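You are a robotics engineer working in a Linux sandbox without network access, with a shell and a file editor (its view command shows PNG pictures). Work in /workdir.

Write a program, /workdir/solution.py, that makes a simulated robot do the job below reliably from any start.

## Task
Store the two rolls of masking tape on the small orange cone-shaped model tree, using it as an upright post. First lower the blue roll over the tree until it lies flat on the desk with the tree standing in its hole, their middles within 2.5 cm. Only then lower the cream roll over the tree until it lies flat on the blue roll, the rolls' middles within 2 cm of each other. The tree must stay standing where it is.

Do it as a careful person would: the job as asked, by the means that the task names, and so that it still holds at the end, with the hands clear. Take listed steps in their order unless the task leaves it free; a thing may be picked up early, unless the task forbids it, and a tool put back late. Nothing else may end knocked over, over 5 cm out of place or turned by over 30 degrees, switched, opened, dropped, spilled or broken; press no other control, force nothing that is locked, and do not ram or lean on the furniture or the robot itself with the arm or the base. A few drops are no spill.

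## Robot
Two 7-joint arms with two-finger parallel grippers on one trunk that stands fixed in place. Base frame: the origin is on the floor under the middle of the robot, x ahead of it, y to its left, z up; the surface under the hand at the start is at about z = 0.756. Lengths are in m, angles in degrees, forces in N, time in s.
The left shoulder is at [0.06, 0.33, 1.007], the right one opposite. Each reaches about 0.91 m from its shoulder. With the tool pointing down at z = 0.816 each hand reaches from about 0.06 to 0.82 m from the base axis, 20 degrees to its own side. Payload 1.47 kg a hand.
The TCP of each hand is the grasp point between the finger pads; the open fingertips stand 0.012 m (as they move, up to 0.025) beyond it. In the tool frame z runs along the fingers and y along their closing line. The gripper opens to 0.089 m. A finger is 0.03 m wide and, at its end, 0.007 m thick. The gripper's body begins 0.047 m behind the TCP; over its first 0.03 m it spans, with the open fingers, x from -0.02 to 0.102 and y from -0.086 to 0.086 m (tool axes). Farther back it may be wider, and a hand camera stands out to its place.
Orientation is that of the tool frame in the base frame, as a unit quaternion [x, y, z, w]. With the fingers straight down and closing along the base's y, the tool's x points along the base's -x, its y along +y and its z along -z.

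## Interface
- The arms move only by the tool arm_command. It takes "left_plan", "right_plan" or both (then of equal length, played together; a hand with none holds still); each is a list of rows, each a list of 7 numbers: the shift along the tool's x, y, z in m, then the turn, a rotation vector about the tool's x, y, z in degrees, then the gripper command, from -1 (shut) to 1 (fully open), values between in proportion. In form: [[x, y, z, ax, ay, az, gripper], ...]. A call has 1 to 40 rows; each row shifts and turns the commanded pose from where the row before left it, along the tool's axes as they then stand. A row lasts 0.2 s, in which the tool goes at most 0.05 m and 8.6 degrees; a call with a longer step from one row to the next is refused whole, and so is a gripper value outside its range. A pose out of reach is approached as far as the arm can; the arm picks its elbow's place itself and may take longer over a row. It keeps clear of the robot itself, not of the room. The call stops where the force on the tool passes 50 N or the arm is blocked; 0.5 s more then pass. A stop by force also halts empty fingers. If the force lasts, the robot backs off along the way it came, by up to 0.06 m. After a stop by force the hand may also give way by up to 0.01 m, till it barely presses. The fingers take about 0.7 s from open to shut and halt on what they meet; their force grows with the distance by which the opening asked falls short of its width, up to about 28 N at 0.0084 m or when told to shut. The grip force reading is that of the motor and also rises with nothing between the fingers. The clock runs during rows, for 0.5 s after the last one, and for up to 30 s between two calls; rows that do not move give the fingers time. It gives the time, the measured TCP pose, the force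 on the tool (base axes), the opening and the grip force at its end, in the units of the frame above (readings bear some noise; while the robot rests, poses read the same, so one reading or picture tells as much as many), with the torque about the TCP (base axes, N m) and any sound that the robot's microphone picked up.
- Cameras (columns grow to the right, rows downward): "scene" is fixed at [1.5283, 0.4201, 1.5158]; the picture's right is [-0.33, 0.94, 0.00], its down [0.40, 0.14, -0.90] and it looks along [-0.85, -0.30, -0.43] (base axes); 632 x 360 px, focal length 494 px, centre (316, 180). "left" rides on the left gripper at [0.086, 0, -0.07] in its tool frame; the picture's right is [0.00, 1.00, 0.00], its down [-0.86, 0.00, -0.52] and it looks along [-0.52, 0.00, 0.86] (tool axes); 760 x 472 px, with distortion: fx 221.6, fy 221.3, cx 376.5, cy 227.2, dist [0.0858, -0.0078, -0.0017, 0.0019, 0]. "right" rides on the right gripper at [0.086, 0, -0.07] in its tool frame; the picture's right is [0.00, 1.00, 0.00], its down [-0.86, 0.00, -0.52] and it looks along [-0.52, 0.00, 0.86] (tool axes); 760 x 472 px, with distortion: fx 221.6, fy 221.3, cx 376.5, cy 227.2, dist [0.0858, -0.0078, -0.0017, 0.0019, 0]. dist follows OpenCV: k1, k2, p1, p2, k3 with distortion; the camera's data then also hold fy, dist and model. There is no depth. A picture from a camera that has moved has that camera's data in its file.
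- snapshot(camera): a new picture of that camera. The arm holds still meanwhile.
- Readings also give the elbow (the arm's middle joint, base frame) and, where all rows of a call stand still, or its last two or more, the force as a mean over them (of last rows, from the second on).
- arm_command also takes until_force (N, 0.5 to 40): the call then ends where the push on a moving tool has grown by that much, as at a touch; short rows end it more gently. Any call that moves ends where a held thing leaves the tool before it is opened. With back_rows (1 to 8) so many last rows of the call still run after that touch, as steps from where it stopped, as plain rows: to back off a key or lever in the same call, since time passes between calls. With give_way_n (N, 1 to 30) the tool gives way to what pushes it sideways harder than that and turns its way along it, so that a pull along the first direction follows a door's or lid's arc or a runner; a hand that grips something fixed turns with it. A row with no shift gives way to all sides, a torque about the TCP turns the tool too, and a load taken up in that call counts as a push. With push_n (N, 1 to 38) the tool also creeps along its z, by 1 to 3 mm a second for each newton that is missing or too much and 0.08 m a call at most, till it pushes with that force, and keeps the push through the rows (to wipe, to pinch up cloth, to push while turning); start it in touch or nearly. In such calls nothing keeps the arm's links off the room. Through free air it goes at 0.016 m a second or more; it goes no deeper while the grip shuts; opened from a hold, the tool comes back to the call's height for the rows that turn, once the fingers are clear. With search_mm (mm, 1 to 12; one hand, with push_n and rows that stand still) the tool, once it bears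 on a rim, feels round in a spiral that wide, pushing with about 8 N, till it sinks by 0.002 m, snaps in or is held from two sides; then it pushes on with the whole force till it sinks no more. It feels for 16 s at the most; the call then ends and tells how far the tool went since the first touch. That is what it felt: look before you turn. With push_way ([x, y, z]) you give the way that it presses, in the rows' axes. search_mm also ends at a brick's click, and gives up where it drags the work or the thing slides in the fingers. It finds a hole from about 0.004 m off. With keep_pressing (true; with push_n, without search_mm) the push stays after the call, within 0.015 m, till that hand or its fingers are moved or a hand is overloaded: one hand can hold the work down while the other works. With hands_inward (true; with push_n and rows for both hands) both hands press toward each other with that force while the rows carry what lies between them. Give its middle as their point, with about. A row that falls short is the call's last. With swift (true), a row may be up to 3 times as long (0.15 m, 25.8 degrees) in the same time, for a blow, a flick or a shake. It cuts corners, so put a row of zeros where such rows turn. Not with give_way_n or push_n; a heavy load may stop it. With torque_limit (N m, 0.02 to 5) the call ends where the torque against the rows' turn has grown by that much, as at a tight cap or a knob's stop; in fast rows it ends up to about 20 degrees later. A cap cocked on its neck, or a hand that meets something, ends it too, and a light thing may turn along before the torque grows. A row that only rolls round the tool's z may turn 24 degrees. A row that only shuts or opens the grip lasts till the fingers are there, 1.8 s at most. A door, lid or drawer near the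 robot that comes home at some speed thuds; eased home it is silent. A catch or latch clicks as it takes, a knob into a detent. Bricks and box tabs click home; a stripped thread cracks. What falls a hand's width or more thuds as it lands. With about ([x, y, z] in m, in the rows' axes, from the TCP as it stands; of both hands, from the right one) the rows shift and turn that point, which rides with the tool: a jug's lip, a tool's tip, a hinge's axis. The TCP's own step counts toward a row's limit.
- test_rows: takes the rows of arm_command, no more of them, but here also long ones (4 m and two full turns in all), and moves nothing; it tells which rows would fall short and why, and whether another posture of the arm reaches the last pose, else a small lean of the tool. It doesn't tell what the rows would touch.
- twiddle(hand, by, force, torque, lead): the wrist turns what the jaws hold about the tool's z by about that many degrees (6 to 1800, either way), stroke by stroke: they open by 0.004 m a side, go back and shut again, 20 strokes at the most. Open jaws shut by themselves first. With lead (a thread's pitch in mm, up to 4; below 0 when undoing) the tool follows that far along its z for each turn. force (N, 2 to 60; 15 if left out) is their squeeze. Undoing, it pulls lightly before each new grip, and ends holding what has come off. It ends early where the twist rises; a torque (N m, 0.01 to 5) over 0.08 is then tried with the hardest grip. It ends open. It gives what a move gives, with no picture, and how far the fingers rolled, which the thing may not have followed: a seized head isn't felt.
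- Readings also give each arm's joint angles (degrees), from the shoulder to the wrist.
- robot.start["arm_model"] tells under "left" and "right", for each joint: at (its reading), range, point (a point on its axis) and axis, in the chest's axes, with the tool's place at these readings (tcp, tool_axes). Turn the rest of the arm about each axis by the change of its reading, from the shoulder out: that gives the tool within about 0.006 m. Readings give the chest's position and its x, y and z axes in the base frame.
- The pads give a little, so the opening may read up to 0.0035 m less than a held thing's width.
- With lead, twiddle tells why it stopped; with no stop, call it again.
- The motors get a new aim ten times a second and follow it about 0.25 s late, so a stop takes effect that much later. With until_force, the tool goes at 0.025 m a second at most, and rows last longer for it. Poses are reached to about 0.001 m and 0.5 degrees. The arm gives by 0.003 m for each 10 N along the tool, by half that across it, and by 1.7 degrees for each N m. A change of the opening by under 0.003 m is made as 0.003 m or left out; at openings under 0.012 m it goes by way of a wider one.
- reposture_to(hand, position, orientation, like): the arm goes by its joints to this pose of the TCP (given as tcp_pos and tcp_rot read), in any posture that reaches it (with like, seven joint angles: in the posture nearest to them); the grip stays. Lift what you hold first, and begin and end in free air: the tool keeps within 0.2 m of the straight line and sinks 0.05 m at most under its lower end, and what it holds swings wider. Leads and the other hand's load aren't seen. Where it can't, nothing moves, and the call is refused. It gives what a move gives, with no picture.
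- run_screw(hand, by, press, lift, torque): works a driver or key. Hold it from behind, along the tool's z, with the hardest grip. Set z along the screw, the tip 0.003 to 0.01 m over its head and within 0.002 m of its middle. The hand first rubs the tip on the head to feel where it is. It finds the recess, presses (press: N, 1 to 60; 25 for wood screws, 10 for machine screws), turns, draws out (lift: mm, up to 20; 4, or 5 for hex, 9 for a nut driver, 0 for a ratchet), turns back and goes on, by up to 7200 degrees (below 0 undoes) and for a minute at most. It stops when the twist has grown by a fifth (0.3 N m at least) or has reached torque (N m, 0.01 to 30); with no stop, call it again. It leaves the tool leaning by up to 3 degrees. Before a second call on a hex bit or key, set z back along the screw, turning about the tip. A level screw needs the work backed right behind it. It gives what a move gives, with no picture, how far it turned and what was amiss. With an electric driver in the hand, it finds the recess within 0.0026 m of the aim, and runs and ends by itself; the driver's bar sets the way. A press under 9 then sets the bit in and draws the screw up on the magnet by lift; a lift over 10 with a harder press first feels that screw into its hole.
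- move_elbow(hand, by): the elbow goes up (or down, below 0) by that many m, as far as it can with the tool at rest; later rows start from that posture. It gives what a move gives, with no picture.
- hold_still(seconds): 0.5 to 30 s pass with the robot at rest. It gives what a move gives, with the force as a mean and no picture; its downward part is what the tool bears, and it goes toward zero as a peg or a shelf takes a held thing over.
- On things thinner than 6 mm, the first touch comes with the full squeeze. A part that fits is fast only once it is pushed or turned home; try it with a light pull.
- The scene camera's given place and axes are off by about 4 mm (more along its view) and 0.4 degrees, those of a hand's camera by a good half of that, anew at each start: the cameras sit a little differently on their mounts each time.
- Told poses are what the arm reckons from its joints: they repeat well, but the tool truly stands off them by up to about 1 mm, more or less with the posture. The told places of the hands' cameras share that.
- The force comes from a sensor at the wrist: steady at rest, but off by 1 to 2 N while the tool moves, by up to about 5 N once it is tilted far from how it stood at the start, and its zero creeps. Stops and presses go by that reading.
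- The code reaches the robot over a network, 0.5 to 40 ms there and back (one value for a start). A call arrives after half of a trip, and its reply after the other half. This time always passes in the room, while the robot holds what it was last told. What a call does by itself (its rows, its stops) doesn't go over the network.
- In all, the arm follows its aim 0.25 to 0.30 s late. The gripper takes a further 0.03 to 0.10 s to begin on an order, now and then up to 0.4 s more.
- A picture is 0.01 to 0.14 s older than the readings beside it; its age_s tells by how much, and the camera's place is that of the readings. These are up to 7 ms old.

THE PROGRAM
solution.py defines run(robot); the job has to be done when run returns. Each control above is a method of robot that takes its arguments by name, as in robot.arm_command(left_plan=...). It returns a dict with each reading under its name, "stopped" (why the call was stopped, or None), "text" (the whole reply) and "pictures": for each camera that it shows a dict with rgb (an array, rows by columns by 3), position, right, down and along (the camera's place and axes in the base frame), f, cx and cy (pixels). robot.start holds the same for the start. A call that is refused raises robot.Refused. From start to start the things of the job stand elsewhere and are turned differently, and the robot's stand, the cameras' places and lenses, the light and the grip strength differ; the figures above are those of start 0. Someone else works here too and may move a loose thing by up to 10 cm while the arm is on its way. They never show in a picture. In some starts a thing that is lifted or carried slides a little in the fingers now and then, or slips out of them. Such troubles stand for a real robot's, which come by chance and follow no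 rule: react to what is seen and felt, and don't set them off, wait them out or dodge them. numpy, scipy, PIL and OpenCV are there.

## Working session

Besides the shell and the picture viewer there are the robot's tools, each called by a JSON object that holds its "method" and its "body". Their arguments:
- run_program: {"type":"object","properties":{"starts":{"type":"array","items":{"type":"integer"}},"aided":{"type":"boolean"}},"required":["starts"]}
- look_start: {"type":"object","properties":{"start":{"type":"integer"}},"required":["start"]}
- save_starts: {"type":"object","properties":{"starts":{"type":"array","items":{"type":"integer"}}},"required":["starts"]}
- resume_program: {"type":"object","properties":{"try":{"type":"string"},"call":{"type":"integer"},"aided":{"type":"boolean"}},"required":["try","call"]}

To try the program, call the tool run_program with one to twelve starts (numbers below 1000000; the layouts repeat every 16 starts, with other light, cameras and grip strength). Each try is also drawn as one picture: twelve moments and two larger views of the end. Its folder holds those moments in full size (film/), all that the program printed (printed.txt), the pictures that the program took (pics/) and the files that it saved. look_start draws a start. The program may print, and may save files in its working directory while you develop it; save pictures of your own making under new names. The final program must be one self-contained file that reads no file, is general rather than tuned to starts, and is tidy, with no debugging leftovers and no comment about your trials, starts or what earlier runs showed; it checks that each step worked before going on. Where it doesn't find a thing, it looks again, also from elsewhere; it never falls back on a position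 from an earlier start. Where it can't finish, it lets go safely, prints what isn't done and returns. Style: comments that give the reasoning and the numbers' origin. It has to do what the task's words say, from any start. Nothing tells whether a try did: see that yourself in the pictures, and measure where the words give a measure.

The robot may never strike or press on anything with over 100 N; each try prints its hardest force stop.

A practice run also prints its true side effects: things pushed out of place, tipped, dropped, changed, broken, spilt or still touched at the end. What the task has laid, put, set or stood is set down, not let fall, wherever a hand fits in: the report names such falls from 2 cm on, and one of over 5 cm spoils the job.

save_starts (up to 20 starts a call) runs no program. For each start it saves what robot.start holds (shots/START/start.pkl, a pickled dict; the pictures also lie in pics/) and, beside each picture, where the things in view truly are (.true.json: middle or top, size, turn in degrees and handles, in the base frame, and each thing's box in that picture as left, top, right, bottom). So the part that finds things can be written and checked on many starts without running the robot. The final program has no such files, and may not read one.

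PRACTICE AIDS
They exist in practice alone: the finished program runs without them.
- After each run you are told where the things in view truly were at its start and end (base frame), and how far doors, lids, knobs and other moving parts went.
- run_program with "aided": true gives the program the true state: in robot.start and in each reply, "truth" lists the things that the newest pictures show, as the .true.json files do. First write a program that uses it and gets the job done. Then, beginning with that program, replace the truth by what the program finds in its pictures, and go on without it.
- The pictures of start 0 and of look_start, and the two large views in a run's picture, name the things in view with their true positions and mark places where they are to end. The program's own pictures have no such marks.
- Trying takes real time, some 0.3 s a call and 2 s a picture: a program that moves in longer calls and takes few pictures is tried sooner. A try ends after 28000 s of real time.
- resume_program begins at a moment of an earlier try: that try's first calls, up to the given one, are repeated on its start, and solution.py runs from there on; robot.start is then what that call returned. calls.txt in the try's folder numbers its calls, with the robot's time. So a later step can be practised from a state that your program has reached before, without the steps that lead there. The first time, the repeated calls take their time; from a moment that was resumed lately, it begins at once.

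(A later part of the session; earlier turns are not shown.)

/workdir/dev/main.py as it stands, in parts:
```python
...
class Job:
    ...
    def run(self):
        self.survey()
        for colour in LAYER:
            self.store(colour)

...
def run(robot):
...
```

View /workdir/runs/016_start113/film.png

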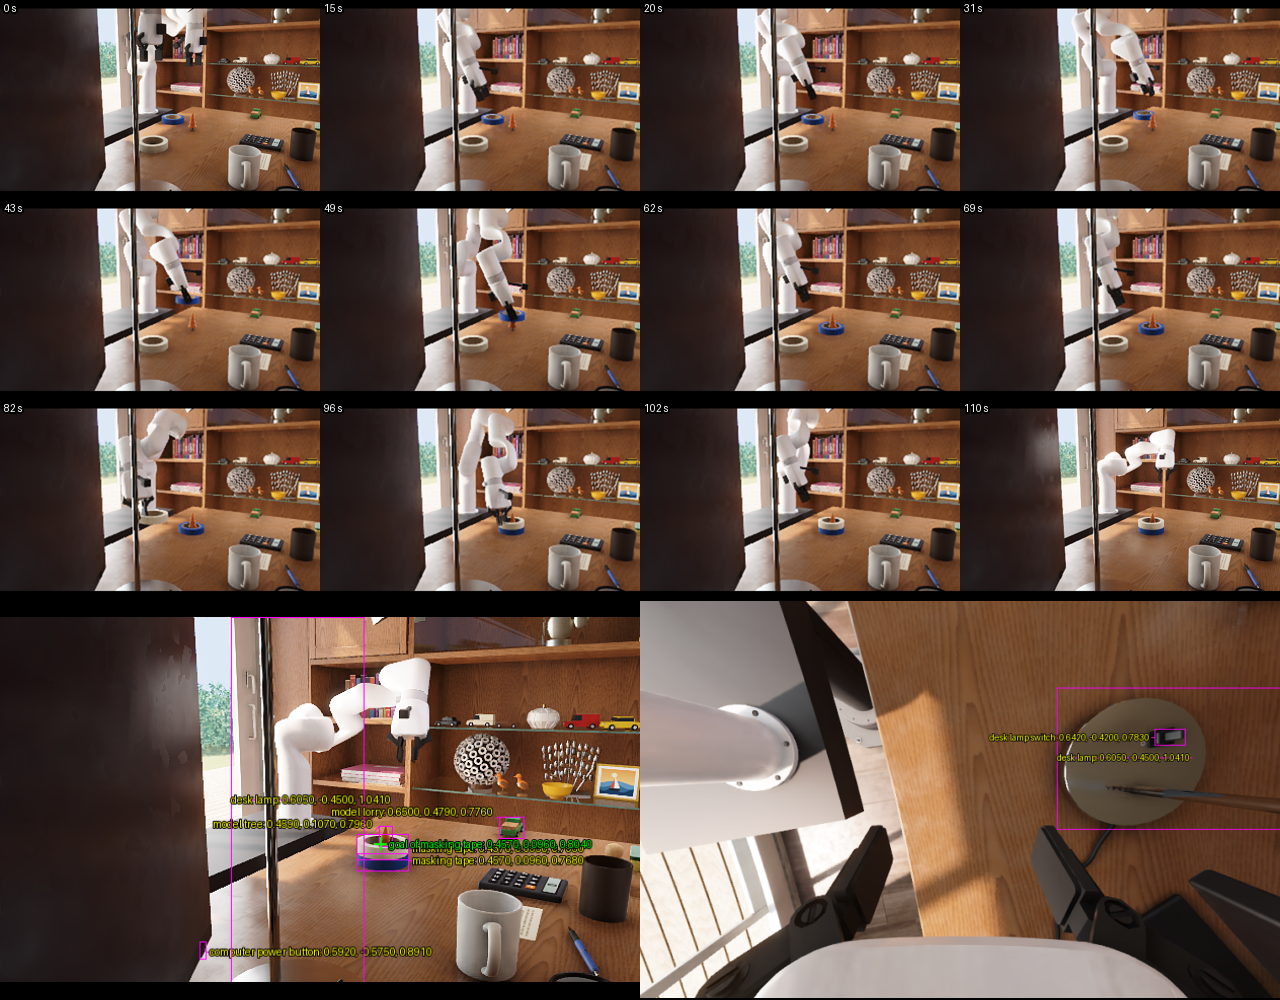

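View /workdir/runs/016_start119/film.png

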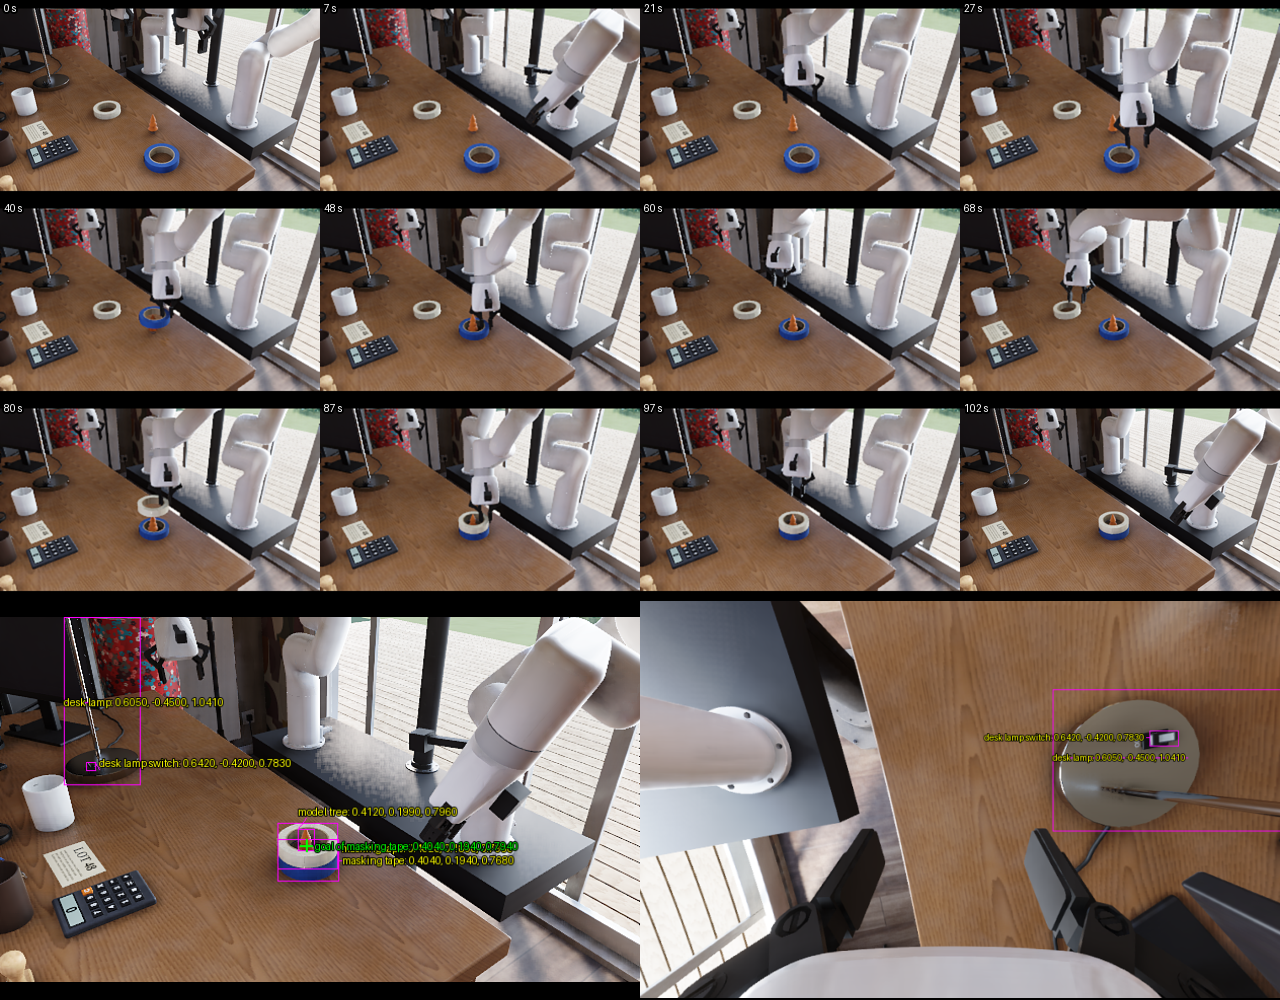

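View /workdir/runs/017_start127/film.png

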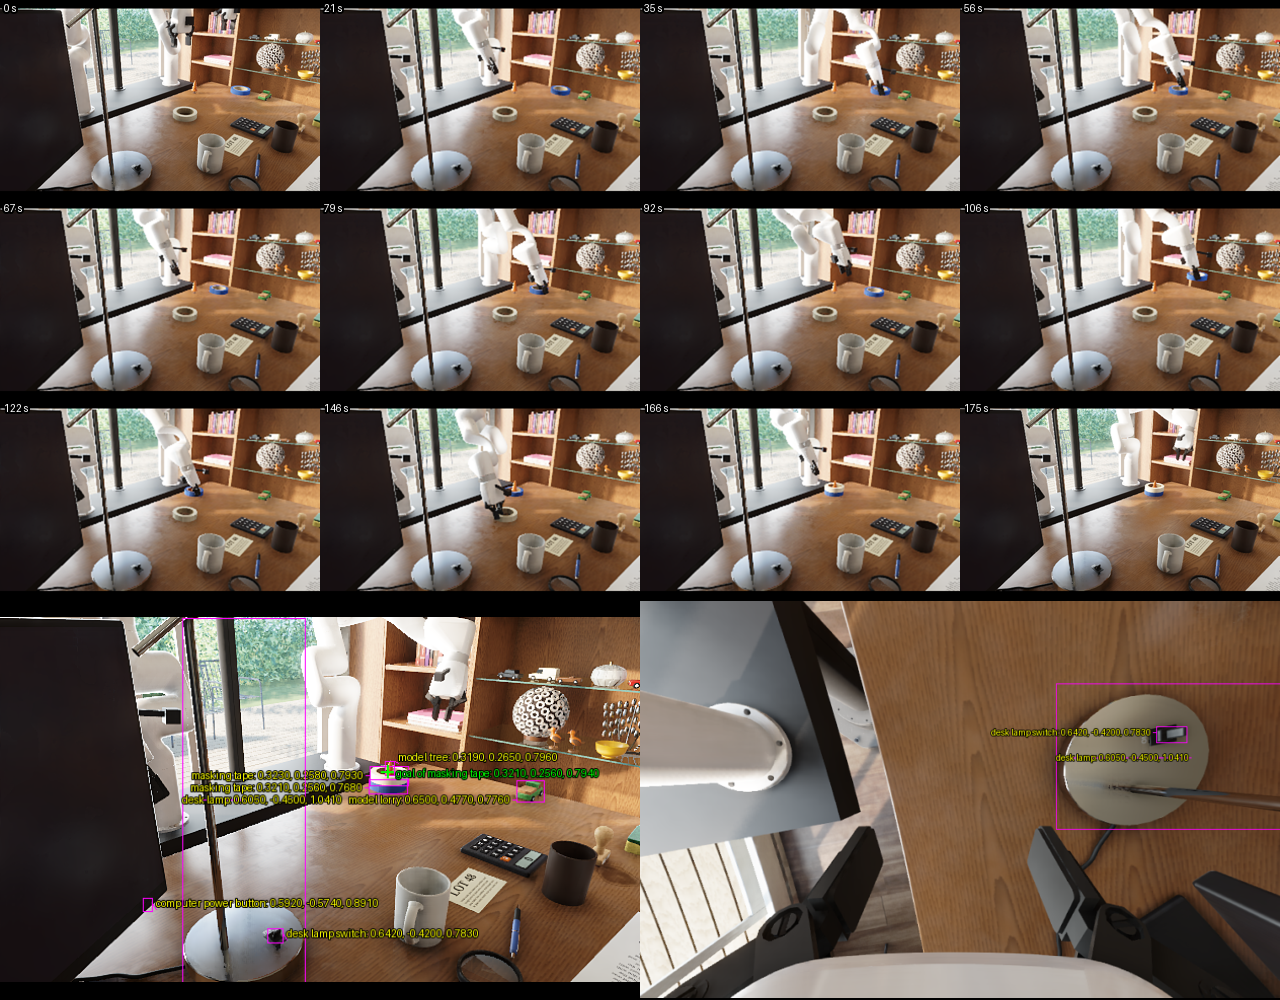

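```bash
cd /workdir; ls runs/017_start127 | head; cut -c1-260 runs/017_start127/calls.txt | sed -n 10,95p
```

```text
calls.txt
film
film.png
pics
printed.txt
solution.py
10 25.1 s snapshot
11 28.1 s arm_command
12 28.1 s snapshot
13 32.6 s arm_command
14 32.6 s snapshot
15 35.3 s arm_command
16 35.3 s snapshot
17 36.6 s arm_command
18 36.6 s snapshot
19 39.0 s arm_command
20 39.0 s snapshot
21 41.2 s arm_command
22 42.0 s arm_command
23 43.1 s arm_command
24 45.3 s arm_command
25 45.3 s snapshot
26 47.1 s arm_command
27 47.1 s snapshot
28 48.6 s arm_command
29 48.6 s snapshot
30 49.9 s arm_command
31 49.9 s snapshot
32 51.9 s arm_command
33 51.9 s snapshot
34 55.6 s arm_command
35 55.6 s snapshot
36 58.3 s arm_command
37 58.3 s snapshot
38 59.6 s arm_command
39 59.6 s snapshot
40 61.4 s arm_command
41 63.2 s arm_command
42 64.3 s arm_command
43 66.5 s arm_command
44 66.5 s snapshot
45 68.3 s arm_command
46 68.3 s snapshot
47 70.7 s arm_command
48 70.8 s snapshot
49 72.9 s arm_command
50 72.9 s snapshot
51 76.7 s arm_command
52 76.8 s snapshot
53 79.4 s arm_command
54 79.4 s snapshot
55 80.7 s arm_command
56 80.8 s snapshot
57 83.3 s arm_command
58 84.1 s arm_command
59 86.0 s arm_command
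60 88.4 s arm_command
61 88.5 s snapshot
62 90.1 s arm_command
63 90.1 s snapshot
64 92.5 s arm_command
65 92.5 s snapshot
66 94.1 s arm_command
67 94.1 s snapshot
68 96.4 s arm_command
69 96.4 s snapshot
70 100.1 s arm_command
71 100.1 s snapshot
72 102.6 s arm_command
73 102.6 s snapshot
74 103.9 s arm_command
75 103.9 s snapshot
76 106.4 s arm_command
77 106.4 s snapshot
78 109.1 s arm_command
79 109.2 s snapshot
80 111.4 s arm_command
81 111.4 s snapshot
82 112.6 s arm_command
83 115.1 s arm_command
84 115.2 s snapshot
85 116.4 s arm_command
86 118.2 s arm_command
87 118.2 s snapshot
88 122.2 s arm_command
89 122.2 s snapshot
90 123.7 s arm_command
91 125.7 s arm_command
92 126.6 s arm_command
93 128.0 s arm_command
94 128.0 s snapshot
95 129.8 s arm_command
```

```bash
cd /workdir; cut -c1-260 runs/017_start121/calls.txt | sed -n 10,45p
```

```text
10 22.6 s snapshot
11 26.8 s arm_command
12 26.9 s snapshot
13 30.5 s arm_command
14 30.6 s snapshot
15 33.2 s arm_command
16 33.3 s snapshot
17 34.6 s arm_command
18 34.6 s snapshot
19 37.0 s arm_command
20 37.0 s snapshot
21 39.8 s arm_command
22 40.6 s arm_command
23 41.8 s arm_command
24 44.5 s arm_command
25 44.6 s snapshot
26 46.3 s arm_command
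27 46.3 s snapshot
28 48.4 s arm_command
29 48.4 s snapshot
30 50.0 s arm_command
31 50.0 s snapshot
32 52.1 s arm_command
33 52.1 s snapshot
34 55.8 s arm_command
35 55.8 s snapshot
36 58.5 s arm_command
37 58.5 s snapshot
38 60.0 s arm_command
39 60.0 s snapshot
40 62.4 s arm_command
41 62.4 s snapshot
42 65.2 s arm_command
43 65.3 s snapshot
44 67.2 s arm_command
45 67.2 s snapshot
```

```bash
cd /workdir; ls runs/017_start127/pics | grep png | tr '\n' ' '; echo; ls runs/017_start121/pics | grep png | tr '\n' ' '; python3 - <<'E'
from PIL import Image, ImageDraw
import glob
def mont(run, nums, out):
    ims=[]
    for n in nums:
        f=[p for p in sorted(glob.glob(f'/workdir/runs/{run}/pics/*.png'))]
        if n<len(f):
            im=Image.open(f[n]).convert('RGB').resize((380,236)); ImageDraw.Draw(im).text((4,4),run[-3:]+' '+f[n].split('/')[-1],fill=(255,255,0)); ims.append(im)
    W=Image.new('RGB',(380*4,236*((len(ims)+3)//4)))
    for i,im in enumerate(ims): W.paste(im,(380*(i%4),236*(i//4)))
    W.save(out)
mont('017_start127',range(8,32),'/tmp/a.png')
E
```

```text
000_left.png 000_right.png 000_scene.png 008_left.png 010_left.png 012_left.png 015_left.png 017_left.png 020_left.png 022_left.png 024_left.png 030_left.png 033_left.png 035_left.png 037_left.png 039_left.png 042_left.png 044_left.png 046_left.png 053_left.png 055_left.png 057_left.png 060_left.png 062_left.png 065_left.png 067_left.png 073_left.png 075_left.png 078_left.png 080_left.png 082_left.png 085_left.png 087_left.png 089_left.png 092_left.png 094_left.png 096_left.png 100_left.png 103_left.png 106_left.png 111_left.png 114_left.png 116_left.png 118_left.png 120_left.png 122_left.png 125_left.png 127_left.png 129_left.png 132_left.png 134_left.png 136_left.png 138_left.png 141_left.png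 143_left.png 149_left.png 151_left.png 153_left.png 155_left.png 
000_left.png 000_right.png 000_scene.png 009_left.png 011_left.png 014_left.png 016_left.png 019_left.png 021_left.png 023_left.png 026_left.png 032_left.png 034_left.png 036_left.png 039_left.png 041_left.png 044_left.png 046_left.png 048_left.png 051_left.png 053_left.png 055_left.png 058_left.png 061_left.png 064_left.png 071_right.png 074_right.png 076_right.png 078_right.png 080_right.png 083_right.png 085_right.png 088_right.png 090_right.png 092_right.png 095_right.png 097_right.png 099_right.png 103_right.png 106_right.png 111_right.png 114_right.png 116_right.png 118_right.png 
```

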